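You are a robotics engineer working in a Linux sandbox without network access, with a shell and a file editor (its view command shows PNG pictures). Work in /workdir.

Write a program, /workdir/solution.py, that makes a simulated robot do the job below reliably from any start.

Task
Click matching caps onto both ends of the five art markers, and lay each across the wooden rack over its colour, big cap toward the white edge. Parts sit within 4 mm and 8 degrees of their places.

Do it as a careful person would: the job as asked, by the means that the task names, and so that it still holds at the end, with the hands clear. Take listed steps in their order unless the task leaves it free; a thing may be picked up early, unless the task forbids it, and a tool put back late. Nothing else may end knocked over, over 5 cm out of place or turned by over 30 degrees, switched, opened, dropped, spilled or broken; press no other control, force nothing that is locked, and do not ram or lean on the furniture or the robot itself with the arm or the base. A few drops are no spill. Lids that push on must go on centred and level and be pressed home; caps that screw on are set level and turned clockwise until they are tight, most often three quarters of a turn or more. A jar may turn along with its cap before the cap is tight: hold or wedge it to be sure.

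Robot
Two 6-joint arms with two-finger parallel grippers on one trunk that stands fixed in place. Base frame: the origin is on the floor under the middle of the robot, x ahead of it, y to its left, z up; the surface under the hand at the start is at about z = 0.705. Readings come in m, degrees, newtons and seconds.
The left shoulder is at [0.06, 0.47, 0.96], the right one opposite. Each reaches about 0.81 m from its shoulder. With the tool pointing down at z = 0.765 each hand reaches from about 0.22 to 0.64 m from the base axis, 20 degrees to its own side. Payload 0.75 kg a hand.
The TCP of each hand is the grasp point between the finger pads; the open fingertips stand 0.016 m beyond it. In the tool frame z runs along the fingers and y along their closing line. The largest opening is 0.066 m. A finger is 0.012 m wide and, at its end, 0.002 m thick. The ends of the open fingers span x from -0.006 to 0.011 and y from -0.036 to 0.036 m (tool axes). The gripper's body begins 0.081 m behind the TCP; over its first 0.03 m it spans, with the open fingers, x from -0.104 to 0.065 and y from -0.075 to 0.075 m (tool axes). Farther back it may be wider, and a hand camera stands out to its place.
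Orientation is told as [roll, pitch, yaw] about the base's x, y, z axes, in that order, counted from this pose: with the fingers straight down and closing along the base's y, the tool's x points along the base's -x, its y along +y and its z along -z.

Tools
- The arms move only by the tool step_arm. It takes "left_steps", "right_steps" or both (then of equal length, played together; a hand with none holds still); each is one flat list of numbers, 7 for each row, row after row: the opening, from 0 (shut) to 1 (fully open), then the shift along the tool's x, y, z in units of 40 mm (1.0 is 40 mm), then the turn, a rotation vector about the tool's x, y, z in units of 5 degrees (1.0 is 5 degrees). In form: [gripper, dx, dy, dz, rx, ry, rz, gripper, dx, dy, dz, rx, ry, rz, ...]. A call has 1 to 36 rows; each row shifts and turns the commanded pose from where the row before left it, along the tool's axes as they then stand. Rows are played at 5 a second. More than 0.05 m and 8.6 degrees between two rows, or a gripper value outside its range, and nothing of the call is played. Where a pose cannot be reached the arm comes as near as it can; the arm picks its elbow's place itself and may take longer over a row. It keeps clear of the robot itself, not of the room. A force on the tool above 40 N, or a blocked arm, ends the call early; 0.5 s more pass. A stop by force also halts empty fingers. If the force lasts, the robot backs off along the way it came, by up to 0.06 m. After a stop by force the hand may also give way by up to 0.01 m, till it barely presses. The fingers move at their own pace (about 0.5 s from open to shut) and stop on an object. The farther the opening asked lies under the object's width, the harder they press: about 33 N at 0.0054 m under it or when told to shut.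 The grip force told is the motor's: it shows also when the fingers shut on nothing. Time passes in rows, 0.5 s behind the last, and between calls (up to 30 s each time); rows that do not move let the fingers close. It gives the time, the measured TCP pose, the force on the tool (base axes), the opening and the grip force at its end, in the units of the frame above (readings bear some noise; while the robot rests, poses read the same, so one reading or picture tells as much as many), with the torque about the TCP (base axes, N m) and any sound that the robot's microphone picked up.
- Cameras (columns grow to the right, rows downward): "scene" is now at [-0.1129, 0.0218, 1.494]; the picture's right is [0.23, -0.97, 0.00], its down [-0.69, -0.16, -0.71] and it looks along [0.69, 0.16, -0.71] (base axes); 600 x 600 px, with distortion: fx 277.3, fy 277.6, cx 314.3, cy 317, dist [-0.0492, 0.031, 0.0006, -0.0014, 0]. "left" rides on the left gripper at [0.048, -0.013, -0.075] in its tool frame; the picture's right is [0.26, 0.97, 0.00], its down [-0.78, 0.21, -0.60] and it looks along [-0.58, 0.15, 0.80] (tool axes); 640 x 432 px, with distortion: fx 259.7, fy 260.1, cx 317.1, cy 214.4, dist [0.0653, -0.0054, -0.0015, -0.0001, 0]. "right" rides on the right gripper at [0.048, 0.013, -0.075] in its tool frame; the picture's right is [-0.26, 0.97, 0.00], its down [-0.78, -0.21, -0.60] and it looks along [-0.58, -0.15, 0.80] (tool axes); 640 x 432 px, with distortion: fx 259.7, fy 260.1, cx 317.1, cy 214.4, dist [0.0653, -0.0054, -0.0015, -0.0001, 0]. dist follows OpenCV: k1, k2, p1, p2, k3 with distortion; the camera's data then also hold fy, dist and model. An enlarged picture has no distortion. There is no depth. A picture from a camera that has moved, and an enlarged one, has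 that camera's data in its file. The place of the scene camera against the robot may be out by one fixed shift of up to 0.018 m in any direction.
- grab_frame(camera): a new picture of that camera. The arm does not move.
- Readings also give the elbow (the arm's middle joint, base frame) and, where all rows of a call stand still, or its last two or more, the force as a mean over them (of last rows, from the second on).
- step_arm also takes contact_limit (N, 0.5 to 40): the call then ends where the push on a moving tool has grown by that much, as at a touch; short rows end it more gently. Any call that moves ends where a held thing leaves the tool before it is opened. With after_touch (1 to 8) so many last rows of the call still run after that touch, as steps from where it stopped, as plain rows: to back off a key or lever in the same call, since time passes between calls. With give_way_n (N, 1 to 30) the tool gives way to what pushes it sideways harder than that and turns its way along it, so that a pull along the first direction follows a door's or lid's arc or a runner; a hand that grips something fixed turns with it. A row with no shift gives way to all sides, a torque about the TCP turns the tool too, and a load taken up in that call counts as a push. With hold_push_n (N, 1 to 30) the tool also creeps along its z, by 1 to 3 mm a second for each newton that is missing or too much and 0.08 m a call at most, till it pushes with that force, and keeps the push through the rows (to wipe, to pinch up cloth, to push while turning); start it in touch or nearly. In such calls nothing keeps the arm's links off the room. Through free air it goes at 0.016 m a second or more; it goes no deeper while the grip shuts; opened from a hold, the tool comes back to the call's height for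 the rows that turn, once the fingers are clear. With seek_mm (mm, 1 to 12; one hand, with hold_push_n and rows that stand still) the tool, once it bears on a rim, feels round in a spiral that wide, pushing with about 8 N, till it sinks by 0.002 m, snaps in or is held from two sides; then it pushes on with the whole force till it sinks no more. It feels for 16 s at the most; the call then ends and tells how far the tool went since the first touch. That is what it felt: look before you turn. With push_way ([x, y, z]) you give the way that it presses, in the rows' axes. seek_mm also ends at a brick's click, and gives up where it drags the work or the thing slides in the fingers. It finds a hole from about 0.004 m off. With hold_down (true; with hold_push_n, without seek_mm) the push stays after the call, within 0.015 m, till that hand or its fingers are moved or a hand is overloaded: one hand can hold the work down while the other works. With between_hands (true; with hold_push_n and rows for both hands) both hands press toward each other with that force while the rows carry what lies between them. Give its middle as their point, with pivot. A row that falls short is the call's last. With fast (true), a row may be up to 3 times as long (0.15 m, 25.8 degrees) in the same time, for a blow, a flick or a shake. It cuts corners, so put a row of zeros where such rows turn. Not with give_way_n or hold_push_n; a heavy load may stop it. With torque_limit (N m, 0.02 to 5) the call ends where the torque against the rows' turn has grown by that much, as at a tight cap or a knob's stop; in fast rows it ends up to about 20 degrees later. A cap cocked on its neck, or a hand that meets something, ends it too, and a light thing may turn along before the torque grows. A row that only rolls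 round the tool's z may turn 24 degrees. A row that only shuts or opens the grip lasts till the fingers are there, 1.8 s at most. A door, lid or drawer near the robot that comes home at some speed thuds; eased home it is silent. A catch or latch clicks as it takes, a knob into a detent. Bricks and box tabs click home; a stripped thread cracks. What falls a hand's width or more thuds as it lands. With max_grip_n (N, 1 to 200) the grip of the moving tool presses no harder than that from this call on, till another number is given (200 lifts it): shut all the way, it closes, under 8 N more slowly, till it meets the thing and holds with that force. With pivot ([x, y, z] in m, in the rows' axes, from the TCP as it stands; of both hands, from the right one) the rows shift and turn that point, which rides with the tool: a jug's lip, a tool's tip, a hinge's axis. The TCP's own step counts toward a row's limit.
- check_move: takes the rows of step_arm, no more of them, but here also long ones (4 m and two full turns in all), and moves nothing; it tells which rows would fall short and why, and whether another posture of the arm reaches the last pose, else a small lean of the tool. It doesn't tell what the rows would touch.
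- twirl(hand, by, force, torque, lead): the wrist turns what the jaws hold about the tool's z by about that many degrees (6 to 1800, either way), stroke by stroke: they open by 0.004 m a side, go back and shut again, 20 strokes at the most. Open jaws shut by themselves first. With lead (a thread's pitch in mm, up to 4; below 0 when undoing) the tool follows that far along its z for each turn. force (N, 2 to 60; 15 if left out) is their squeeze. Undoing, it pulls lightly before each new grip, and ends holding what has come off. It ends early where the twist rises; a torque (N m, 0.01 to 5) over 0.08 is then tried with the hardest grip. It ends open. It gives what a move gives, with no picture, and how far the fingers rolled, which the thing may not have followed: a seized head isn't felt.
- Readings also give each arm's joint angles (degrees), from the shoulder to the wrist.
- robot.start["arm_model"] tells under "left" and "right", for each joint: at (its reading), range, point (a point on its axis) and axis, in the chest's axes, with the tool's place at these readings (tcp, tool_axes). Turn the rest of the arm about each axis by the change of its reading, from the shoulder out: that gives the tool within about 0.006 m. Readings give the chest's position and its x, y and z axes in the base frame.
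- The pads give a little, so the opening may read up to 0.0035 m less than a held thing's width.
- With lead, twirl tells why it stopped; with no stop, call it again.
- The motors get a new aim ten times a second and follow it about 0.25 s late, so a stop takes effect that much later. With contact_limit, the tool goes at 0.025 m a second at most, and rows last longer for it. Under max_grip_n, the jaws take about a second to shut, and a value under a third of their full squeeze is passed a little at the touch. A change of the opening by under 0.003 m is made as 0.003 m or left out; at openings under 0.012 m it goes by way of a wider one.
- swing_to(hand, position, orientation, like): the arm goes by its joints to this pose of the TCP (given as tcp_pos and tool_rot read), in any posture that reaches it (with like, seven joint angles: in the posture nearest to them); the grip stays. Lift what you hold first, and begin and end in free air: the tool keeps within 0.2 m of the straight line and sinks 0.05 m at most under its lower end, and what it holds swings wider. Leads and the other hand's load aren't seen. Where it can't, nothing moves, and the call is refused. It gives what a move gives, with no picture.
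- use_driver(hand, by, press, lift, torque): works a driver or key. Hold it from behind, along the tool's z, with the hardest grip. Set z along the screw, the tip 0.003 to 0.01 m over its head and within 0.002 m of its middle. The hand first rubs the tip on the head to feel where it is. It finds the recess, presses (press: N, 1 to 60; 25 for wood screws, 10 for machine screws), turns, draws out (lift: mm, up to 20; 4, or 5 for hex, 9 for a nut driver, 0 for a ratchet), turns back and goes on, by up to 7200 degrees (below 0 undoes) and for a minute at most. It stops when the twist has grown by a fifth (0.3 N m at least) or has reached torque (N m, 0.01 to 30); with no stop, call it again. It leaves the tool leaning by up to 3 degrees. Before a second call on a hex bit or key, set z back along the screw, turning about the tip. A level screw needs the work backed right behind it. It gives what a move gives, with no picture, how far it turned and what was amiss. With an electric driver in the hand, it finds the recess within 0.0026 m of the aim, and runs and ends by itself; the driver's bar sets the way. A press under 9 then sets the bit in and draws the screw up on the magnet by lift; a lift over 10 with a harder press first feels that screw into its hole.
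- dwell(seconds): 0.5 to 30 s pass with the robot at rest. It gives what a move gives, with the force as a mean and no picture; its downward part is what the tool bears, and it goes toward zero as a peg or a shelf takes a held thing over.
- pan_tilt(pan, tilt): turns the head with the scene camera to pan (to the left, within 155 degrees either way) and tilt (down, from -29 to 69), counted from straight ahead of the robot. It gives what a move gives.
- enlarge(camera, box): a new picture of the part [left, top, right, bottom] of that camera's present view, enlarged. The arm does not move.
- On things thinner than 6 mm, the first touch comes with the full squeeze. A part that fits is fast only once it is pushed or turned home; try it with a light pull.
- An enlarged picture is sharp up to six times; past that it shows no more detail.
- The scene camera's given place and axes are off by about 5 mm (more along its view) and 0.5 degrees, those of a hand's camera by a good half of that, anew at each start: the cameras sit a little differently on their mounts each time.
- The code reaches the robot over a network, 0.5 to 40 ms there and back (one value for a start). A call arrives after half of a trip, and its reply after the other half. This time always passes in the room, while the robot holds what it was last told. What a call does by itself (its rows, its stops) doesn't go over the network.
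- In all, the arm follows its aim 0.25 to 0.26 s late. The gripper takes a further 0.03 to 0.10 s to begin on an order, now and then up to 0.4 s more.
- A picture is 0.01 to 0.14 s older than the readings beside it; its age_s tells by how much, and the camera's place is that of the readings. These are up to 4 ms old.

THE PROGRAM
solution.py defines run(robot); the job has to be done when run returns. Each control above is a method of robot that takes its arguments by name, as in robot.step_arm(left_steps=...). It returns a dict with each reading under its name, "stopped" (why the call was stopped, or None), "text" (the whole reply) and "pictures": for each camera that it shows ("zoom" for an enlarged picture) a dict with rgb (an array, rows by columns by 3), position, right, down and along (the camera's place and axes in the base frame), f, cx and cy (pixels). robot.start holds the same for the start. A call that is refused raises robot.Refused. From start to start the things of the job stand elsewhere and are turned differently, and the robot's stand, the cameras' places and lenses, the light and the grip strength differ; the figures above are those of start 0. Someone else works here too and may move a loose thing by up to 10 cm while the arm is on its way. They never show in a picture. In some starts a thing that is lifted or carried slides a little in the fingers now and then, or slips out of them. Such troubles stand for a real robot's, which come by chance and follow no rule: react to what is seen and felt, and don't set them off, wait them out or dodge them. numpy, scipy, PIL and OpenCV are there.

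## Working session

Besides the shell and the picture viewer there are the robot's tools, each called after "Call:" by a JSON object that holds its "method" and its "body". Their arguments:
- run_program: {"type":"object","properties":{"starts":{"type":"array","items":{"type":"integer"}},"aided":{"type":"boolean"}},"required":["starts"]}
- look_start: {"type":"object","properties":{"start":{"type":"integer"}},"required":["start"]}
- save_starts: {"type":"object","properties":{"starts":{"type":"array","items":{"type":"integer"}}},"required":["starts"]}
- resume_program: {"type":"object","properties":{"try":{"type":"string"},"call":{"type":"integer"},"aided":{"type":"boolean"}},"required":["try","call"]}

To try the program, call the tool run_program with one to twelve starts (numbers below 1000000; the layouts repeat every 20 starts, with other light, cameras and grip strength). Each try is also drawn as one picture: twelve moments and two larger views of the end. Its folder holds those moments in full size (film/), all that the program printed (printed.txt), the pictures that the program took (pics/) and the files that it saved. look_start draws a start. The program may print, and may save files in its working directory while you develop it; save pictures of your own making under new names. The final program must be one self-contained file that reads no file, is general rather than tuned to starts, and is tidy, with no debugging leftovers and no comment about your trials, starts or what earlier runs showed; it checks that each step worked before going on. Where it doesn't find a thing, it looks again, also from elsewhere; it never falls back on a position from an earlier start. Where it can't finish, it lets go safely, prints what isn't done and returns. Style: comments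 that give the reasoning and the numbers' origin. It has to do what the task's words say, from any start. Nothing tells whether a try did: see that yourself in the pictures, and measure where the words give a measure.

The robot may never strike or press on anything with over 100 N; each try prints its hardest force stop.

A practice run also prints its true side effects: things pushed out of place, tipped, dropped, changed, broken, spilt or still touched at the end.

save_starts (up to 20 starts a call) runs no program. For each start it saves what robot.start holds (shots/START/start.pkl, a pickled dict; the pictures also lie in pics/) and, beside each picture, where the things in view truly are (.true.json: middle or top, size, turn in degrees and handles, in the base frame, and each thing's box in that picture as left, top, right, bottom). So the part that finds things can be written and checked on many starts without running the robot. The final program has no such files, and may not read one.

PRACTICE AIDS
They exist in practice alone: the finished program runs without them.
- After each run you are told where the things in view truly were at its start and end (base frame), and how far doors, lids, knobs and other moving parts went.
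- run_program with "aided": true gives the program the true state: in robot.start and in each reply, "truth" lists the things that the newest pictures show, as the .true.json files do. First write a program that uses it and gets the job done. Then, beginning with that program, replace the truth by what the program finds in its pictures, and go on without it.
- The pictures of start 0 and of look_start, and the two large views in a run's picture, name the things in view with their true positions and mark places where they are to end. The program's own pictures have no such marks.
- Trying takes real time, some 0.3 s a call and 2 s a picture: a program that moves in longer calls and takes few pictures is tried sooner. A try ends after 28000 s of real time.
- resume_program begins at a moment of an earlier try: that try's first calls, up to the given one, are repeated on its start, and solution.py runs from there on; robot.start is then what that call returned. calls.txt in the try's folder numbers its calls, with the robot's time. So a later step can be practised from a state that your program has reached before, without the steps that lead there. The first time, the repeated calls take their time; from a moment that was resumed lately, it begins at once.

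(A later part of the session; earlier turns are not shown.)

```bash
cd /workdir && ls && wc -l sol.py && sed -n 1,420p sol.py
```

```text
__pycache__
a.txt
armerr.pkl
b.txt
ba.py
ba0.pkl
dbg.py
dev.py
e1.py
e2.py
ed.py
ev.py
exp1.py
exp13.py
fing.py
fr.npy
fr.py
fr2.py
lg.sh
lq.py
m.png
m2.png
mont.py
mouth.pkl
old
pc.py
pics
pl2.py
plot.py
ps.py
pt.py
reach.py
runs
sc.py
shots
sol.py
solution.py
start0
stub.py
t1.py
t2.py
t3.py
tab.py
tm.py
tmp
tp.py
ts.py
tt.py
tv.py
vis.py
ws.py
1446 sol.py
from itertools import product

import cv2
import numpy as np
from scipy.linalg import block_diag
from scipy.ndimage import gaussian_filter1d
from scipy.spatial.transform import Rotation

MM, DEG = 1e-3, np.pi / 180
UP = np.array([0.0, 0.0, 1.0])
DOWN = np.diag([-1.0, 1, -1, 1])
SIDES = ('left', 'right')
HUE = {'red': 2, 'yellow': 45, 'green': 138, 'blue': 222, 'purple': 274}
WOOD_HUE = 27
MAT = 0.714
RADIUS = {'marker': 7.5, 'big': 7.93, 'small': 6.7}
HALF = {'marker': 45.5, 'big': 17.7, 'small': 14.5}
END = {'big': 1, 'small': -1}
BARREL = [(-45.5, 7.5, -43.1, 7.5, 'w'), (-43.1, 7.4, -31.4, 7.4, 'c'), (-31.4, 7.5, 31.4, 7.5, 'w'),
          (31.4, 7.4, 43.1, 7.4, 'c'), (43.1, 7.5, 45.5, 7.5, 'w')]
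BARE = {'big': [(45.5, 6, 58.5, 6, 'g'), (58.5, 6, 66.5, 3.9, 'g'), (66.5, 2.8, 71, 2.8, 'c'), (71, 2.8, 75.5, 1.2, 'c')],
        'small': [(-70.3, 1, -64.5, 1.3, 'c'), (-64.5, 1.9, -55.5, 5, 'g'), (-55.5, 5, -45.5, 5, 'g')]}
SLOT = {'red': 64, 'yellow': 32, 'green': 0, 'blue': -32, 'purple': -64}
PATCH_X, PATCH_Y, RAIL_X, TOOTH_Z, NOTCH_Z, NOTCH_Y = 22, 12, 24.5, 13, 2.5, 10.5
PAD_X, TIP_Z, FULL_OPEN = 2.5, 16, 66
IN_HAND = np.array([3 * MM, 0.4 * MM, 2 * MM, 3 * DEG, 0.7 * DEG])
UNITS = np.repeat([MM, DEG], 3)
ON_MAT = np.array([1, 1, 0.1, 0.01, 0.1, 1.5]) * UNITS
RACK_PLAY = np.array([1, 1, 1.5, 2, 1, 1]) * UNITS
ADRIFT = np.array([4, 4, 6, 0.01, 4, 3]) * UNITS
SEARCH = np.array([6, 6, 0, 0, 0, 10]) * UNITS
REST = {**RADIUS, 'rack': 10}
SEATED, CENTRED = 13.1, -1.2
HANDOVER = 1.2
FAST = 25 * MM
CLEAR = 0.772
RELEASE = 27
ROUNDS = 12
HARD = 25
GOOD = {'rack': 0.6, 'marker': 0.7, 'big': 0.75, 'small': 0.75}
ENOUGH = {'rack': 0.35, 'marker': 0.5, 'big': 0.55, 'small': 0.55}
CLOSE = {'rack': 0.25, 'marker': 0.55, 'big': 0.55, 'small': 0.55}
FORCES = np.r_[3:15:3, 15:32:1.5]
NIB = {'big': 30, 'small': 25}
GUIDE = {'big': 11, 'small': 8}
PAINT = {'c': 0, 'w': 1, 'g': 2, 'k': 3, 'e': 4}


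class Trouble(Exception):
    """A step didn't work out."""


def trace(*a, **k):
    pass


# ---------------------------------------------------------------- geometry

def rot(v):
    return cv2.Rodrigues(np.asarray(v, float))[0]


def rotvec(R):
    return Rotation.from_matrix(R).as_rotvec()


def pose(R=np.eye(3), p=(0, 0, 0)):
    T = np.eye(4)
    T[:3, :3], T[:3, 3] = R, p
    return T


def shift(x=0.0, y=0.0, z=0.0):
    return pose(p=(x, y, z))


def turn(x=0.0, y=0.0, z=0.0):
    return pose(rot([x, y, z]))


def inv(T):
    return pose(T[:3, :3].T, -T[:3, :3].T @ T[:3, 3])


def twist(x):
    return pose(rot(x[3:6]), x[:3])


def nudged(grip, d):
    pads = shift(PAD_X * MM, 0, 10 * MM)
    return pads @ twist([d[0], d[1], d[2], 0, d[3], d[4]]) @ inv(pads) @ grip


def between(A, B):
    D = inv(A) @ B
    return np.r_[D[:3, 3], rotvec(D[:3, :3])]


def apply(T, X):
    return X @ T[:3, :3].T + T[:3, 3]


def norm(v):
    return np.linalg.norm(v, axis=-1)


def unit(v):
    return v / (norm(v)[..., None] + 1e-12)


def square(M):
    u, _, vt = np.linalg.svd(M)
    return u @ vt


def first(option):
    return option[0]


def jacobian(f, x):
    y = f(x)
    return np.array([(f(x + 1e-6 * e) - y) / 1e-6 for e in np.eye(len(x))]).T


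# ---------------------------------------------------------------- pictures

class View:
    def __init__(self, picture, camera):
        self.camera = camera
        rgb, self.f = picture['rgb'], picture['f']
        self.centre = np.array([picture['cx'], picture['cy']])
        if 'dist' in picture:
            lens = np.array([[self.f, 0, self.centre[0]], [0, picture['fy'], self.centre[1]], [0, 0, 1]])
            ideal = lens.copy()
            ideal[1, 1] = self.f
            maps = cv2.initUndistortRectifyMap(lens, np.array(picture['dist']), None, ideal, rgb.shape[1::-1], cv2.CV_32FC1)
            rgb = cv2.remap(rgb, *maps, cv2.INTER_CUBIC)
        self.raw = rgb
        self.pose = pose(square(np.c_[picture['right'], picture['down'], picture['along']]), picture['position'])
        self.size = np.array(rgb.shape[1::-1])
        image = rgb.astype(np.float32)
        top = image.max(2)
        grey = image[(top > 45) & (top < 240) & (top - image.min(2) < 0.3 * top)]
        image = cv2.GaussianBlur(image / np.median(grey, 0), (0, 0), 0.7)
        self.luma = image.mean(2)
        self.chroma = image.max(2) - image.min(2)
        self.hue = cv2.cvtColor(image, cv2.COLOR_RGB2HSV)[..., 0]
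        self.maps = {}

    def colour(self, name):
        if name not in self.maps:
            off = np.abs((self.hue - HUE.get(name, WOOD_HUE) + 180) % 360 - 180)
            limit = 19 if name in ('red', 'yellow', 'wood') else 30
            self.maps[name] = self.chroma * np.clip((limit - off) / 8, 0, 1)
        return self.maps[name]

    def pixel(self, X):
        return X[..., :2] / X[..., 2:] * self.f + self.centre

    def inside(self, uv, margin=3):
        return ((uv > margin) & (uv < self.size - 1 - margin)).all(-1)


def sample(image, uv):
    uv = uv.astype(np.float32)
    return cv2.remap(image, uv[..., 0], uv[..., 1], cv2.INTER_LINEAR, borderMode=cv2.BORDER_REPLICATE)


def edge_rows(points, tangent, inward, paint):
    return np.c_[points * MM, np.broadcast_to(tangent, points.shape), np.broadcast_to(inward, points.shape),
                 np.full(len(points), PAINT[paint])]


def line(a, b, inward, paint, step):
    a, b = np.array(a, float), np.array(b, float)
    at = np.linspace(0, 1, int(norm(b - a) / step) + 2)[1:-1, None]
    return edge_rows(a + (b - a) * at, unit(b - a), inward, paint)


def lathe_edges(profile, eye, step=1.5):
    eye = eye / MM
    facing, rows = np.arctan2(eye[2], eye[1]), [np.zeros((0, 10))]
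    for i, (x0, r0, x1, r1, paint) in enumerate(profile):
        slope = (r1 - r0) / (x1 - x0)
        cos = (r0 + slope * (eye[0] - x0)) / np.hypot(eye[1], eye[2])
        if abs(cos) > 0.95:
            continue
        half = np.arccos(cos)
        for a in (facing + half, facing - half):
            out = np.array([0, np.cos(a), np.sin(a)])
            rows.append(line([x0, 0, 0] + r0 * out, [x1, 0, 0] + r1 * out, -out, paint, step * (2 if paint == 'w' else 1)))
        if paint != 'c' or r0 < 5:
            continue
        for x, r, inward, last in ((x0, r0, 1, i == 0), (x1, r1, -1, i == len(profile) - 1)):
            beyond = i - 2 * inward
            if 0 <= beyond < len(profile) and profile[beyond][4] == 'c' and abs(profile[beyond][1 + inward] - x) < 3:
                continue
            if last and (eye[0] - x) * inward < 0:
                a = facing + np.arange(half + 0.2, 2 * np.pi - half - 0.19, step / r)
            else:
                a = facing + np.arange(0.25 - half, half - 0.24, step / r)
            rows.append(edge_rows(np.c_[x + 0 * a, r * np.cos(a), r * np.sin(a)], np.c_[0 * a, -np.sin(a), np.cos(a)],
                                  [inward, 0, 0], 'c'))
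    return np.vstack(rows)


def patch_edges(colour, eye, filled):
    eye, y, rows = eye / MM, SLOT[colour], []
    for s in (1, -1):
        rim = np.vstack([line([-PATCH_X, y + s * PATCH_Y, 0], [PATCH_X, y + s * PATCH_Y, 0], [0, -s, 0], 'c', 2),
                         line([s * PATCH_X, y - PATCH_Y, 0], [s * PATCH_X, y + PATCH_Y, 0], [-s, 0, 0], 'c', 2)])
        x = rim[:, 0] / MM
        rows.append(rim[np.abs(x + (eye[0] - x) * TOOTH_Z / eye[2]) < RAIL_X - 1])
        near = np.sign(eye[0]) * RAIL_X
        notch = line([near, y, NOTCH_Z], [near, y + s * NOTCH_Y, TOOTH_Z], [0, -s, 1], 'c', 2)
        P = notch[:, :3] / MM
        behind = eye + (P - eye) * eye[2] / (eye[2] - P[:, 2:])
        rows.append(notch[(np.abs(behind[:, 0]) < PATCH_X - 1.5) & (np.abs(behind[:, 1] - y) < PATCH_Y - 1.5)])
    rows = np.vstack(rows)
    for other in filled:
        P = rows[:, 1:3] / MM
        ray, to_axis = unit(eye[1:] - P), [SLOT[other], SEATED] - P
        rows = rows[np.abs(ray[:, 0] * to_axis[:, 1] - ray[:, 1] * to_axis[:, 0]) > RADIUS['marker'] + 2]
    return rows


def finger_edges(width):
    rows = []
    for s in (1, -1):
        def at(x, y, z):
            return [x, s * (width / 2 + y), z]
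        rows += [line(at(7.45, 0, 16), at(-2.45, 0, 16), [0, s, 0], 'k', 1.2),
                 line(at(-2.45, 0, 16), at(-9.1, 1.8, -4), [0, s, 0], 'k', 1.5),
                 line(at(7.45, 1.95, 16), at(11.7, 10.4, -4), [-1, -s / 2, 0], 'k', 1.5)]
    return np.vstack(rows)


def find_edges(view, T, rows, colour, reach):
    X = apply(T, rows[:, :3])
    keep = X[:, 2] > 0.02
    keep[keep] = view.inside(view.pixel(X[keep]))
    rows, X = rows[keep], X[keep]
    p = view.pixel(X)
    if not len(rows):
        return X, p, p, np.zeros(0), 0
    t, inward = (unit(view.pixel(X + rows[:, i:i + 3] @ T[:3, :3].T * 1e-4) - p) for i in (3, 6))
    n = np.c_[-t[:, 1], t[:, 0]]
    n *= np.sign(np.sum(n * inward, 1))[:, None]
    d = np.arange(-reach - 4, reach + 4.01, 0.5)
    uv = p[:, None] + d[:, None] * n[:, None]
    luma, chroma, tint = (sum(sample(image, uv + k * t[:, None]) for k in (-1, 0, 1)) / 3
                          for image in (view.luma, view.chroma, view.colour(colour) if colour else view.chroma))
    paint = rows[:, 9].astype(int)
    level = np.choose(paint[:, None], [tint, luma, -luma, -luma, tint])
    slope = gaussian_filter1d(level, 1.5, axis=1, order=1)
    peak = (slope >= np.roll(slope, 1, 1)) & (slope > np.roll(slope, -1, 1)) & (np.abs(d) <= reach)
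    i = np.clip(np.argmax(slope * peak * np.exp(-0.5 * (d / reach) ** 2), 1), 7, len(d) - 8)

    def at(values, k):
        return values[np.arange(len(i)), i + k]
    a, b, c = at(slope, -1), at(slope, 0), at(slope, 1)
    found = p + (d[i] + 0.25 * (a - c) / np.minimum(a - 2 * b + c, -1e-6))[:, None] * n
    lit = at(luma, -7) + at(chroma, -7) > 0.33
    plain = lit & (at(luma, 7) > 0.28) & (at(tint, 5) < 0.3)
    keep = at(peak, 0) & (at(level, 5) - at(level, -5) > 0.15) & view.inside(found)
    tinted = at(tint, -6) < 0.5 * at(tint, 6)
    keep &= np.choose(paint, [lit & tinted, plain, plain & (at(tint, -5) < 0.3), at(luma, 5) < 0.35, tinted])
    return rows[keep, :3], found[keep], n[keep], np.array([1, 0.6, 0.3, 1, 1])[paint[keep]], len(rows)


class Fit:
    """shapes: (view, edges(eye), colour); place(x): each shape's pose in its camera."""

    def __init__(self, shapes, place, prior, reaches, x=None):
        prior = np.asarray(prior, float)
        stiff = np.diag(prior ** -2) if prior.ndim == 1 else np.linalg.inv(prior)
        x = np.zeros(len(prior)) if x is None else np.array(x, float)
        for reach in reaches:
            found = [find_edges(view, T, edges(inv(T)[:3, 3]), colour, reach)
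                     for (view, edges, colour), T in zip(shapes, place(x))]

            def misses(x):
                return np.concatenate([np.sum((shape[0].pixel(apply(T, f[0])) - f[1]) * f[2], 1)
                                       for shape, T, f in zip(shapes, place(x), found)])
            trust, miss, J = np.concatenate([f[3] for f in found]), misses(x), jacobian(misses, x)
            step = np.zeros(len(x))
            for scale in np.geomspace(max(reach / 2, 1), max(reach / 8, 0.6), 6):
                w = trust / (1 + ((miss + J @ step) / scale) ** 2) ** 2 / (1.2 * scale) ** 2
                H = J.T @ (J * w[:, None]) + stiff
                step = -np.linalg.solve(H, J.T @ (w * miss) + stiff @ x)
            x = x + step
        close = np.split(np.abs(misses(x)) < max(1.0, reach / 3), np.cumsum([len(f[0]) for f in found])[:-1])
        self.x, self.cov = x, np.linalg.inv(H)
        self.hits, self.tried = np.array([c.sum() for c in close]), np.array([f[4] for f in found])
        trace('fit', shapes, place(x), found, self)


class Thing:
    def __init__(self, kind, colour, at=None):
        self.kind, self.colour, self.pose = kind, colour, at
        self.has, self.slack = set(), set()
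        self.mouth_seen, self.seen, self.missed = False, False, None
        self.rounds = self.shelved = self.squeezed = 0
        self.play = RACK_PLAY if kind == 'rack' else ON_MAT

    def __str__(self):
        return {'rack': 'rack', 'marker': f'{self.colour} marker'}.get(self.kind, f'{self.kind} {self.colour} cap')

    def profile(self):
        if self.kind != 'marker':
            return [(-HALF[self.kind], RADIUS[self.kind], HALF[self.kind], RADIUS[self.kind], 'c')]
        ends = dict(BARE)
        for kind in self.has:
            x = END[kind] * (HALF['marker'] + HALF[kind])
            ends[kind] = [(x - HALF[kind], RADIUS[kind], x + HALF[kind], RADIUS[kind], 'c')]
        return ends['small'] + BARREL + ends['big']

    def axis(self, count=5):
        """Points along the thing's length, in its own frame."""
        if self.kind == 'rack':
            return np.linspace([0, -76 * MM, 0], [0, 76 * MM, 0], count)
        return np.linspace([self.profile()[0][0] * MM, 0, 0], [self.profile()[-1][2] * MM, 0, 0], count)

    def spots(self):
        """Places (mm) seen from above, each with a paint that it shows (+1) or doesn't (-1)."""
        if self.kind == 'rack':
            return ([(x, y, c, 1) for c, y in SLOT.items() if c not in self.has for x in (-10, 0, 10)]
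                    + [(47, y, 'white', 1) for y in (-48, -16, 16, 48)]
                    + [(x, y, 'wood', 1) for x in (-33, 33) for y in (-48, -16, 16, 48)])
        c, half, r = self.colour, HALF[self.kind], RADIUS[self.kind]
        if self.kind == 'marker':
            return ([(x, y, c, sign) for x in (-37, 37) for y, sign in ((-13, -1), (-4, 1), (0, 1), (4, 1), (13, -1))]
                    + [(x, 0, 'white', 1) for x in (-26, -13, 0, 13, 26)])
        return ([(x, y, c, sign) for x in (4 - half, 0, half - 4) for y, sign in ((-2 * r, -1), (-3, 1), (3, 1), (2 * r, -1))]
                + [(x * (half + r + 2), 0, c, -1) for x in (-1, 1)])

    def distance(self, points):
        """How far the nearest of some points is from the thing."""
        X = apply(inv(self.pose), points) / MM
        if self.kind == 'rack':
            boxes = [([-40, -84, -10], [54, 84, 0])] + [([x - 4, -80, 0], [x + 4, 80, TOOTH_Z]) for x in (-28.5, 28.5)]
        else:
            boxes = [self.axis(2) / MM]
        return min(norm(X - np.clip(X, *box)).min() for box in boxes) * MM - RADIUS.get(self.kind, 0) * MM

    def edges(self, eye):
        rows = lathe_edges(self.profile(), eye)
        if self.kind in END:
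            rows[rows[:, 0] > (HALF[self.kind] - 7) * MM, 9] = PAINT['e']
        return rows

    def shapes(self, view):
        if self.kind == 'rack':
            return [(view, lambda eye, c=c: patch_edges(c, eye, self.has), c) for c in SLOT]
        return [(view, self.edges, self.colour)]

    def match(self, view, eye, at, reaches):
        """Fit the thing to one picture from a guess: the share of its edges found, and its pose."""
        shapes = self.shapes(view)
        play = np.maximum(SEARCH, ON_MAT if self.kind == 'rack' else self.play)
        fit = Fit(shapes, lambda x: [inv(eye) @ at @ twist(x)] * len(shapes), play, reaches)
        return fit.hits.sum() / max(fit.tried.sum(), 30), at @ twist(fit.x)

    def wears(self, kind, view, eye):
        """Whether a marker shows this cap's colour where the bare nib's holder would be grey."""
        spots = apply(inv(eye) @ self.pose @ seat(kind), np.array([[x, 0, 0] for x in (9, 12, 15)]) * MM)
        return sample(view.colour(self.colour), view.pixel(spots)[None]).max() > 0.15

    def find_mouth(self, view, at):
        """Tell by the end that faces the camera which way round a cap lies. at: the cap's pose in the camera."""
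        eye, half, r = inv(at)[:3, 3], HALF[self.kind] * MM, RADIUS[self.kind] * MM
        end, up = np.array([np.sign(eye[0]) * half, 0, 0]), unit(eye * [0, 1, 1])
        if abs(eye[0]) - half < np.sin(22 * DEG) * norm(eye - end) or norm(eye) > 0.25:
            return

        def face(across, heights):
            points = [end + r * (a * np.cross([1, 0, 0], up) + h * up) for a in across for h in heights]
            return view.pixel(apply(at, np.array(points)))[None]
        row = np.linspace(-0.45, 0.45, 5)
        parts = face(row, (0.05, 0.2, 0.35)), face(row, (-0.4, -0.55, -0.7)), face((-0.85, 0.85), np.linspace(-0.3, 0.3, 5))
        if min(sample(view.colour(self.colour), uv).min() for uv in parts) < 0.06:
            return
        upper, lower, rim = (np.median(sample(view.luma, uv)) for uv in parts)
        depth = upper ** 2 / (lower * rim)
        trace('mouth', str(self), eye[0] > 0, round(depth, 2))
        self.mouth_seen = not 0.65 < depth < 0.85
        if self.mouth_seen and (depth < 0.75) != (eye[0] > 0):
            self.pose = self.pose @ turn(z=np.pi)


class Plan:
    """The table from above, as maps of each paint."""
    CELL = 2 * MM

    def __init__(self, view, eye):
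        x, y = np.meshgrid(np.arange(0.16, 0.75, self.CELL), np.arange(-0.5, 0.5, self.CELL), indexing='ij')
        self.points = np.dstack([x, y, np.full(x.shape, MAT + RADIUS['marker'] * MM)])
        X = apply(inv(eye), self.points)
        uv = view.pixel(X)
        shown = view.inside(uv) & (X[..., 2] > 0)
        paints = {name: (view.colour(name) - 0.15) / 0.3 for name in HUE}
        paints['white'] = (view.luma - 1.1 - view.chroma / 2) / 0.2
        paints['wood'] = np.minimum(view.colour('wood') / 0.15, (0.9 - view.luma) / 0.2)
        self.maps = {name: cv2.GaussianBlur(sample(np.clip(m, 0, 1), uv) * shown, (0, 0), 1) for name, m in paints.items()}

    def guesses(self, thing, count=4):
        """The likeliest poses of a thing, by laying its spots over the maps at every place and turn."""
        best, turns = np.full(self.points.shape[:2], -np.inf), np.zeros(self.points.shape[:2])
        for yaw in np.arange(0, 360 if thing.kind == 'rack' else 180, 6) * DEG:
            R = rot(UP * yaw)[:2, :2] * MM / self.CELL
            score = sum(sign * np.roll(self.maps[paint], -np.round(R @ (x, y)).astype(int), (0, 1))
                        for x, y, paint, sign in thing.spots())
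            turns[score > best] = yaw
            best = np.maximum(best, score)
        enough = max(0.75 * best.max(), 0.35 * sum(spot[3] > 0 for spot in thing.spots()))
        for _ in range(count):
            cell = np.unravel_index(best.argmax(), best.shape)
            if best[cell] < enough:
                return
            yield shift(*self.points[cell][:2], MAT + REST[thing.kind] * MM) @ turn(z=turns[cell])
```

```bash
cd /workdir && sed -n 420,900p sol.py
```

```text
            yield shift(*self.points[cell][:2], MAT + REST[thing.kind] * MM) @ turn(z=turns[cell])
            best[norm(self.points - self.points[cell]) < 15 * MM] = -np.inf


# ---------------------------------------------------------------- arms

def hand_points(opening):
    fingers = [[x, s * (opening / 2 + 2 + 0.37 * up), TIP_Z - up]
               for up in (0, 4, 8, 12, 16, 22, 30, 45) for x in (-2.5 - 0.33 * up, PAD_X, 7.5 + 0.21 * up) for s in (1, -1)]
    body = [[x, s * y, z] for x, y, z in ((65, 35, -68), (25, 75, -81), (-25, 75, -81), (-62, 30, -95), (-115, 30, -95))
            for s in (1, 0.5, 0, -0.5, -1)]
    return np.array(fingers + body) * MM


def grip_for(kind, way, tilt, roll=0.0):
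    """Pose in the hand of a thing taken off the mat."""
    r = RADIUS[kind]
    depth = ((r - 0.8 - (r + 2) * abs(np.sin(roll))) / np.cos(roll) - 5 * abs(np.sin(tilt))) / np.cos(tilt)
    return inv(turn(z=(way > 0) * np.pi) @ turn(y=np.pi) @ turn(y=tilt) @ shift(-PAD_X * MM, 0, (depth - TIP_Z) * MM))


def hand_at(place, grip, roll):
    return place @ turn(x=roll) @ inv(grip)


def seat(kind):
    """The end of the barrel that takes this cap, in the marker's frame, with x pointing outward."""
    return turn(z=(kind == 'small') * np.pi) @ shift(HALF['marker'] * MM)


def marker_in(kind, grip):
    """The marker's pose in a hand that holds it by this cap."""
    return grip @ shift(HALF[kind] * MM) @ turn(z=np.pi) @ inv(seat(kind))


def slot(colour):
    return shift(CENTRED * MM, SLOT[colour] * MM, SEATED * MM)


def face(kind):
    """The closed end of this cap on a marker, in the marker's frame, with x pointing inward."""
    return seat(kind) @ shift(2 * HALF[kind] * MM) @ turn(z=np.pi)


def poke(place, roll):
    """Pose of a shut hand that leans back and pushes with the corner of its fingertips along the x axis of a place."""
    return hand_at(place, shift(7.45 * MM, 0, TIP_Z * MM) @ turn(y=-25 * DEG) @ turn(x=np.pi), roll)


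class Arm:
    JOINTS = [0, 1, 3, 4, 5, 6]
    SLACK = np.array([0.1, 0, 0.3, 0.05, 0.15, 0.05]) * DEG
    LEARN = np.array([0.25, 0.6, 0.35, 0.3, 0.3, 0.3])
    EASE = np.array([3, 0.001, 0.7, 1.5, 1.5, 1.5]) * DEG
    STIFFNESS = np.array([155, 265, 227, 80, 200, 60])
    LOCAL = np.r_[[1.5 * MM] * 3, [0.4 * DEG] * 3]

    def __init__(self, side, start):
        model, chest = start['arm_model'][side], np.array(start['chest position'])
        self.side = side
        self.zero = np.array(model['at'])[self.JOINTS] * DEG
        self.range = np.array(model['range'])[self.JOINTS] * DEG
        self.points = np.array(model['point'])[self.JOINTS] + chest
        self.axes = unit(np.array(model['axis'])[self.JOINTS])
        self.tool = pose(square(np.array(model['tool_axes']).T), np.array(model['tcp']) + chest)
        self.wrist = apply(inv(self.tool), self.points[4])
        self.upper, self.fore = norm(self.points[2] - self.points[1]), norm(self.points[4] - self.points[2])
        self.read(start)
        self.aim, self.opening = self.q.copy(), FULL_OPEN
        self.sag, self.slack, self.heft = np.array([0, -0.1, -0.3, 0, 0, 0]) * DEG, self.SLACK.copy(), 2.7 * DEG
        self.eye = inv(self.tcp) @ View(start['pictures'][side], side).pose
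        self.error = np.zeros(21)
        self.cov = np.diag(np.r_[[2 * DEG] * 6, [3 * MM] * 3, [0.5 * DEG] * 3, [8 * MM] * 3, self.LOCAL] ** 2)
        self.seen_at = self.q.copy()
        self.holds, self.grip, self.knows_fingers = None, None, False
        self.outward = 1 if side == 'left' else -1

    def read(self, reply):
        R = Rotation.from_euler('xyz', reply[self.side + '_tool_rot'], degrees=True).as_matrix() @ np.diag([-1, 1, -1])
        self.tcp = pose(R, reply[self.side + '_tcp_pos'])
        self.q = self.polish(self.tcp, np.array(reply[self.side + '_joint angles'])[self.JOINTS] * DEG)
        self.width = reply[self.side + '_gripper_width'] / MM

    def chain(self, q):
        T, axes, points = np.eye(4), [], []
        for axis, point, angle in zip(self.axes, self.points, q - self.zero):
            axes.append(T[:3, :3] @ axis)
            points.append(apply(T, point))
            R = rot(axis * angle)
            T = T @ pose(R, point - R @ point)
        T, axes = T @ self.tool, np.array(axes)
        return T, np.vstack([np.cross(axes, T[:3, 3] - np.array(points)).T, axes.T])

    def polish(self, T, q):
        for _ in range(4):
            now, J = self.chain(q)
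            miss = np.r_[T[:3, 3] - now[:3, 3], rotvec(T[:3, :3] @ now[:3, :3].T)]
            q = q + np.linalg.solve(J.T @ J + 1e-6 * np.eye(6), J.T @ miss)
        return q

    def model(self, q, error):
        return shift(*error[12:15]) @ self.chain(q + error[:6])[0] @ twist(error[6:12] + error[15:])

    def nearness(self, q):
        return np.exp(-np.sum(((q - self.seen_at) / (np.array([20, 20, 20, 60, 60, 90]) * DEG)) ** 2))

    def hand(self, q=None):
        q = self.q if q is None else q
        return self.model(q, np.r_[self.error[:15], self.error[15:] * self.nearness(q)])

    def solve(self, H, exact=True):
        """Joint angles that put the hand at H, or None."""
        T = shift(*-self.error[12:15]) @ H @ inv(twist(self.error[6:12]))
        w = apply(T, self.wrist) - self.points[1]
        d, a, b = norm(w), self.upper, self.fore
        if not 0.1 < d < a + b - 2 * MM:
            return None
        slope = np.arctan2(np.hypot(*w[:2]), w[2])
        upper = slope - np.arccos((a * a + d * d - b * b) / (2 * a * d))
        fore = slope + np.arccos((b * b + d * d - a * a) / (2 * b * d))
        shoulder = upper - 11.3 * DEG
        q = np.array([np.arctan2(w[1], w[0]) * np.sign(self.axes[0, 2]), shoulder, fore - shoulder, 0, 0, 0])
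        straight, J = self.chain(q)
        roll, pitch, spin = J[3:, 3:].T
        B = np.c_[roll, pitch, np.cross(roll, pitch)]
        q[3:] = Rotation.from_matrix(B.T @ T[:3, :3] @ straight[:3, :3].T @ B).as_euler('XYX') * [1, 1, np.sign(roll @ spin)]
        if exact:
            q = self.polish(T, q)
            T = T @ inv(twist(self.error[15:] * self.nearness(q - self.error[:6])))
            q = self.polish(T, q)
        q = q - self.error[:6]
        return q if self.room(q) > 0 else None

    def room(self, q):
        return np.minimum(q - self.range[:, 0], self.range[:, 1] - q).min()

    def reach(self, q):
        """Level distance of the wrist from the shoulder."""
        return norm((apply(self.chain(q)[0], self.wrist) - self.points[1])[:2])

    def lead(self, q, way=np.zeros(6)):
        """How far the command must lie from the joints to move each one this way (-1 or 1; 0 holds it)."""
        lead = self.sag + self.slack * way
        lead[1] = np.interp(way[1], (-1, 1), (-self.heft * (0.2 + 1.6 * self.reach(q)), self.sag[1]))
        return lead

    def adapt(self, short, way):
        """Learn the friction from how far a move fell short."""
        if np.abs(short).max() > 3 * DEG:
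            return
        step = self.LEARN * np.clip(short, -DEG, DEG)
        self.heft = np.clip(self.heft + step[1] * min(way[1], 0), 2 * DEG, 4 * DEG)
        step[1] = np.clip(self.sag[1] + step[1] * max(way[1], 0), -1.5 * DEG, 0.8 * DEG) - self.sag[1]
        self.sag += step
        self.slack = np.clip(self.slack + step * way / 2, self.SLACK / 2, self.SLACK * 1.4)

    def outline(self):
        """Points on the hand and on what it holds, in the tool frame."""
        load = [apply(self.grip, self.holds.axis(2))] if self.holds else []
        return np.vstack([hand_points(self.opening)] + load)

    def lowest(self):
        return apply(self.hand(), self.outline())[:, 2].min()

    def raised(self, height):
        """Joint angles that lift the hand by the shoulder alone, which is always possible."""
        return self.q + np.eye(6)[1] * height / min(self.chain(self.q)[1][2, 1], -0.2)

    def rows(self, aim, speed):
        """How many rows the way to an aim takes."""
        way = norm(self.chain(aim)[0][:3, 3] - self.chain(self.aim)[0][:3, 3])
        swing = np.abs(self.aim - aim).sum() / (4 * DEG if self.holds and self.holds.slack else 8 * DEG)
        return int(max(way / speed, swing)) + 1

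    def path(self, aim, count):
        """Poses to command on the way to an aim."""
        share = np.linspace(0, 1, count + 1)
        path = np.array([self.chain(self.aim + (aim - self.aim) * s)[0] for s in share])

        def straight(values):
            return np.linspace(values[0], values[-1], count + 1)
        path[:, :3, 3] = straight(path[:, :3, 3])
        if self.holds and self.holds.slack:
            axis = path[:, :3, :3] @ self.grip[:3, 0]
            rise = np.arcsin(axis[:, 2])
            level = Rotation.from_rotvec(unit(np.cross(axis, UP)) * (straight(rise) - rise)[:, None])
            path[:, :3, :3] = level.as_matrix() @ path[:, :3, :3]
        lowest = (path[:, 2, :3] @ self.outline().T).min(1)
        path[:, 2, 3] += np.maximum(straight(lowest) - lowest, 0)
        return list(path[1:])

    def sees(self, H, points):
        """Whether the wrist camera has these points in view when the hand is at H."""
        X = apply(inv(H @ self.eye), points)
        return (np.abs(X[:, :2]) < X[:, 2:] * [1.1, 0.72]).all()

    def loosen(self, play):
        self.cov[15:18, 15:18] += np.eye(3) * play ** 2

    def doubt(self):
        """Covariance of the hand's true pose about the modelled one."""
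        keep = np.r_[np.ones(15), np.full(6, self.nearness(self.q))]
        self.error = self.error * keep
        self.cov = self.cov * np.outer(keep, keep) + np.diag(np.r_[np.zeros(15), (1.05 - keep[15:] ** 2) * self.LOCAL ** 2])
        self.seen_at = self.q.copy()
        H = self.hand()
        J = jacobian(lambda e: between(H, self.model(self.q, e)), self.error)
        return J, J @ self.cov @ J.T

    def learn(self, J, before, offset, after):
        seen = self.hand() @ twist(offset)
        gain = self.cov @ J.T @ np.linalg.inv(before)
        self.cov = self.cov - gain @ (before - after) @ gain.T
        for _ in range(3):
            self.error = self.error + gain @ between(self.hand(), seen)


class Job:
    def __init__(self, robot):
        self.robot, self.reply, self.plain = robot, robot.start, robot.start['pictures']
        self.left, self.right = self.arms = [Arm(side, robot.start) for side in SIDES]
        self.rack = Thing('rack', None)
        self.markers = [Thing('marker', colour) for colour in HUE]
        self.caps = {(kind, colour): Thing(kind, colour) for kind in END for colour in HUE}
        self.head, self.mat, self.snaps, self.gap = None, None, 0, np.inf

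    def loose(self):
        """All that is neither in a hand nor on a marker."""
        caps = [self.caps[kind, marker.colour] for marker in self.markers for kind in END if kind not in marker.has]
        return [thing for thing in [self.rack] + self.markers + caps if all(thing is not arm.holds for arm in self.arms)]

    def lying(self):
        return [thing for thing in self.loose() if thing.seen]

    def to_squeeze(self, marker):
        return len(marker.has) == 2 and marker.slack and marker.squeezed < 3

    def other(self, arm):
        return self.right if arm is self.left else self.left

    def misfit(self, marker):
        """How far a marker lies from its place on the rack, in parts of what is accepted."""
        if not (self.rack.seen and marker in self.lying() and len(marker.has) == 2):
            return np.inf
        off = between(self.rack.pose @ slot(marker.colour), marker.pose) / UNITS
        return np.abs(off[[0, 1, 5]] / [min(1.7 + 0.5 * marker.shelved, 3.2), 4, 4]).max()

    # ------------------------------------------------------------ moving

    def call(self, control, **arguments):
        self.reply = getattr(self.robot, control)(**arguments)
        for arm in self.arms:
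            arm.read(self.reply)
        self.snaps += str(self.reply.get('heard')).count('snap')
        trace('call', self, control)
        return self.reply

    def drive(self, *legs, speed=FAST, rest=0):
        """Play legs, each {arm: joint angles to command}, the last at this speed (m a row). Then rest some rows."""
        paths = {arm: [arm.chain(arm.aim)[0]] for arm in legs[-1]}
        for leg in legs:
            count = max(arm.rows(aim, speed if leg is legs[-1] else FAST) for arm, aim in leg.items())
            for arm, aim in leg.items():
                paths[arm] += arm.path(aim, count)
                arm.aim = aim.copy()
        rest += 3 * (count > 8)
        rows = {arm: np.array([np.r_[arm.opening / FULL_OPEN, between(A, B) / np.repeat([40 * MM, 5 * DEG], 3)]
                               for A, B in zip(path + path[-1:] * rest, path[1:] + path[-1:] * rest)]) for arm, path in paths.items()}
        for i in range(0, max(map(len, rows.values())), 36):
            reply = self.call('step_arm', **{arm.side + '_steps': r[i:i + 36].ravel().tolist() for arm, r in rows.items()})
            if reply['stopped']:
                for arm in paths:
                    arm.aim = arm.q.copy()
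                break
        for arm in self.arms:
            if arm.holds and arm.width < 8:
                lost, arm.holds = arm.holds, None
                lost.play = ADRIFT
                raise Trouble(f'the {lost} is not in the hand')
        if reply['stopped']:
            raise Trouble(reply['stopped'])

    def swing(self, arm, q):
        """An absolute move, after which the robot's aim is known for certain."""
        T = arm.chain(q)[0]
        angles = Rotation.from_matrix(T[:3, :3] @ DOWN[:3, :3]).as_euler('xyz', degrees=True)
        self.call('swing_to', hand=arm.side, position=T[:3, 3].tolist(), orientation=angles.tolist(),
                  like=np.insert(q / DEG, 2, 0).tolist())
        arm.aim = q

    def go(self, goals, **options):
        """goals: {arm: joint angles to arrive at}."""
        if any(q is None for q in goals.values()):
            raise Trouble('out of reach')
        way = {arm: np.clip((q - arm.q) / (0.12 * DEG), -1, 1) for arm, q in goals.items()}
        self.drive({arm: arm.q + arm.lead(arm.q, way[arm]) for arm in goals},
                   {arm: q + arm.lead(q, way[arm]) for arm, q in goals.items()}, **options)
        for arm, q in goals.items():
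            arm.adapt(q - arm.q, way[arm])

    def move(self, hands, **options):
        self.go({arm: arm.solve(H) for arm, H in hands.items()}, **options)

    def travel(self, hands):
        """A long move, which begins by lifting whatever hangs low."""
        low = {arm: arm.raised(CLEAR + 0.015 - arm.lowest()) for arm in hands if arm.lowest() < CLEAR}
        if low:
            self.go(low)
        self.move(hands, rest=1)

    def relax(self):
        self.drive({arm: arm.q + arm.lead(arm.q) for arm in self.arms}, speed=8 * MM, rest=1)

    def correct(self, arms, miss):
        """One small step of the arms that takes the weighted miss(joint angles) toward zero."""
        q = np.concatenate([arm.q for arm in arms])
        ease, step = np.tile(Arm.EASE, len(arms)), np.zeros(len(q))
        J = jacobian(lambda x: miss(*x.reshape(-1, 6)), q)
        for _ in range(2):
            step -= np.linalg.solve(J.T @ J + np.diag(ease ** -2), J.T @ miss(*(q + step).reshape(-1, 6)))
        self.go(dict(zip(arms, (q + step).reshape(-1, 6))), speed=4 * MM, rest=1)

    def settle(self, arm, H, tolerance, tries=6):
        scale = np.r_[0.2 * MM * np.array(tolerance), [0.6 * DEG] * 3]
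        for k in range(tries):
            miss = between(H, arm.hand())
            if norm(miss[:3] / MM / tolerance) < 1 and norm(miss[3:]) < 1.5 * DEG:
                break
            q = arm.solve(H)
            if q is None or abs(q[1] - arm.q[1]) > 0.6 * DEG:
                self.go({arm: q}, speed=8 * MM, rest=1)
            else:
                self.correct([arm], lambda q: between(H, arm.hand(q)) / scale)
        trace('settle', arm, k, between(H, arm.hand()))

    def jaws(self, arm, opening):
        arm.opening = opening
        self.drive({arm: arm.aim}, rest=2)

    def withdraw(self, arm):
        """Draw the fingers back between their own line and straight up, in steps, so that a late joint drags nothing."""
        H = arm.hand()
        for way in (5, 12, 25, 60):
            q = arm.solve(shift(*unit(UP - 3 * H[:3, 2]) * way * MM) @ H)
            self.go({arm: arm.raised(way / 2 * MM) if q is None else q}, speed=max(5, way / 3) * MM, rest=1)

    def let_go(self, arm):
        arm.holds = None
        self.jaws(arm, RELEASE)
        self.withdraw(arm)

    def aside(self, arm):
        """Where a hand is out of the other's way and out of the head's view: with a load, still over the mat."""
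        if not arm.holds:
            return shift(0.3, 0.5 * arm.outward, 0.95) @ DOWN
        H = arm.hand()
        spot = shift(np.clip(H[0, 3], 0.33, 0.42), 0.24 * arm.outward, max(CLEAR + 0.02 + H[2, 3] - arm.lowest(), 0.8))
        return min((spot @ turn(z=yaw * DEG) @ pose(H[:3, :3]) for yaw in range(-90, 91, 15)),
                   key=lambda H: self.strain(arm, H) + self.winding(arm, H))

    def make_room(self, *arms):
        far = {arm: H for arm in arms for H in [self.aside(arm)] if norm(H[:3, 3] - arm.hand()[:3, 3]) > 0.04}
        if far:
            self.travel(far)

    # ------------------------------------------------------------ looking

    def picture(self, camera, middle=None, size=None):
        """A plain picture, or an enlarged square about a direction (both as tangents of the view angle)."""
        if middle is None:
            reply = self.robot.grab_frame(camera=camera)
        else:
            plain = self.plain[camera]
            size = round(size * plain['f'])
            corner = np.multiply(middle, plain['f']) + [plain['cx'], plain['cy']] - size / 2
            left, top = np.clip(corner, 0, np.array(plain['rgb'].shape[1::-1]) - size).astype(int).tolist()
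            reply = self.robot.enlarge(camera=camera, box=[left, top, left + size, top + size])
        picture, = reply['pictures'].values()
        trace('picture', self, camera, picture, reply)
        return picture

    def wrist_view(self, arm):
        view = View(self.picture(arm.side), arm.side)
        if not arm.knows_fingers and not arm.holds:
            fit = Fit([(view, lambda eye: finger_edges(arm.width), None)], lambda x: [inv(arm.eye) @ twist(x)],
                      [4 * MM] * 3 + [0.15 * DEG] * 3, [16, 8, 4, 2])
            trace('fingers', arm.side, fit.hits, fit.tried, fit.x / UNITS)
            if fit.hits[0] > 0.6 * fit.tried[0]:
                arm.eye, arm.knows_fingers = inv(twist(fit.x)) @ arm.eye, True
        return view

    def close_up(self, point):
        X = apply(inv(self.head), point)
        return View(self.picture('scene', X[:2] / X[2], 0.36), 'scene')

    def overview(self):
        """Three enlarged pictures of the table, joined into one."""
        f, centre, joined = 1250, np.array([850, 250]), np.zeros((600, 1700, 3), np.uint8)
        for across in (-0.44, 0.44, 0):
            tile = self.picture('scene', (across, 0.04), 0.48)
            scale = f / tile['f']
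            cv2.warpAffine(tile['rgb'], np.c_[scale * np.eye(2), centre - scale * np.array([tile['cx'], tile['cy']])],
                           joined.shape[1::-1], joined, cv2.INTER_CUBIC, cv2.BORDER_TRANSPARENT)
        return View({**tile, 'rgb': joined, 'f': f, 'cx': centre[0], 'cy': centre[1]}, 'scene')

    def survey(self):
        self.make_room(*self.arms)
        view = self.overview()
        if self.head is None:
            self.head = view.pose
        plan = Plan(view, self.head)
        for thing in self.loose():
            if thing.kind == 'marker' and thing.colour in self.rack.has:
                thing.pose = self.rack.pose @ slot(thing.colour)
            self.locate(thing, view, plan)
            gone = {kind for kind in thing.slack if thing.seen and not thing.wears(kind, view, self.head)}
            thing.has, thing.slack = thing.has - gone, thing.slack - gone
        if self.rack.seen:
            self.rack.has = {marker.colour for marker in self.markers if self.misfit(marker) < 4}
        if self.mat is None and len(self.lying()) > 8:
            self.level(view)
            parts = np.vstack([apply(thing.pose, thing.axis(2)) for thing in self.lying() if thing is not self.rack])
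            self.mat = parts.min(0), parts.max(0)

    def locate(self, thing, view, plan):
        """Confirm a thing where it was, or else search the whole table for it."""
        eye, found = self.camera(view.camera), []
        others = [other for other in self.lying() if other is not thing and (thing.kind in END or other.kind == thing.kind)]

        def rated(at, reaches, bonus=0):
            share, at = thing.match(view, eye, at, reaches)
            taken = any(other.distance(at[None, :3, 3]) < MM for other in others if other.colour in (None, thing.colour))
            missed = view.camera == 'scene' and thing.missed is not None and norm(at[:3, 3] - thing.missed) < 4 * MM
            return share + bonus - 0.25 * (taken or missed), at
        if thing.pose is not None:
            found.append(rated(thing.pose, (8, 4, 3), 0.05))
        if not found or found[0][0] < GOOD[thing.kind]:
            flips = (0, np.pi) if thing.kind == 'marker' else (0,)
            found += [rated(at @ turn(z=flip), (10, 5, 3)) for at in plan.guesses(thing) for flip in flips]
        share, at = max(found, key=first, default=(0, None))
        thing.seen = share > ENOUGH[thing.kind]
        trace('locate', self, thing, [f[0] for f in found], at)
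        if thing.seen:
            if thing.pose is not None and norm(between(thing.pose, at) / [8, 8, 20, 90, 20, 20] / UNITS) > 1:
                thing.mouth_seen, thing.play = False, thing.play if thing is self.rack else ADRIFT
            thing.pose, thing.missed = at, None

    def search(self, thing):
        """Look for what the head doesn't see with the cameras of the empty hands."""
        for arm in self.arms:
            for x, y in ((0.22, 0.25), (0.4, 0.3), (0.4, 0.12), (0.25, 0.05), (0.4, -0.05)):
                H = shift(x, y * arm.outward, 0.84) @ DOWN
                if not (thing.seen or arm.holds) and self.strain(arm, H) < 5:
                    arm.opening = FULL_OPEN
                    self.travel({arm: H})
                    view = self.wrist_view(arm)
                    self.observe([view], [arm])
                    self.locate(thing, view, Plan(view, self.camera(arm.side)))
            self.make_room(arm)
        if not thing.seen:
            self.empty_hands()
            raise Trouble(f'the {thing} is nowhere to be seen')

    def level(self, view):
        """Correct the head camera's height and lean by the known sizes of what lies on the level mat."""
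        things = self.lying()
        shapes, owners = zip(*[(shape, i) for i, thing in enumerate(things) for shape in thing.shapes(view)])

        def poses(x):
            head = pose(rot([x[0], x[1], 0]) @ self.head[:3, :3], self.head[:3, 3] + UP * x[2])
            return head, [thing.pose @ twist(d) for thing, d in zip(things, x[3:].reshape(-1, 6))]

        def place(x):
            head, at = poses(x)
            return [inv(head) @ at[i] for i in owners]
        play = [np.maximum(ON_MAT, 5 * SEARCH)] * len(things)
        fit = Fit(shapes, place, np.r_[0.5 * DEG, 0.5 * DEG, 12 * MM, np.ravel(play)], (5, 3, 3))
        trace('level', fit.x[:3] / [DEG, DEG, MM], np.sqrt(np.diag(fit.cov))[:3] / [DEG, DEG, MM], np.round(fit.hits / fit.tried, 2))
        self.head, at = poses(fit.x)
        for thing, T in zip(things, at):
            thing.pose = T
```

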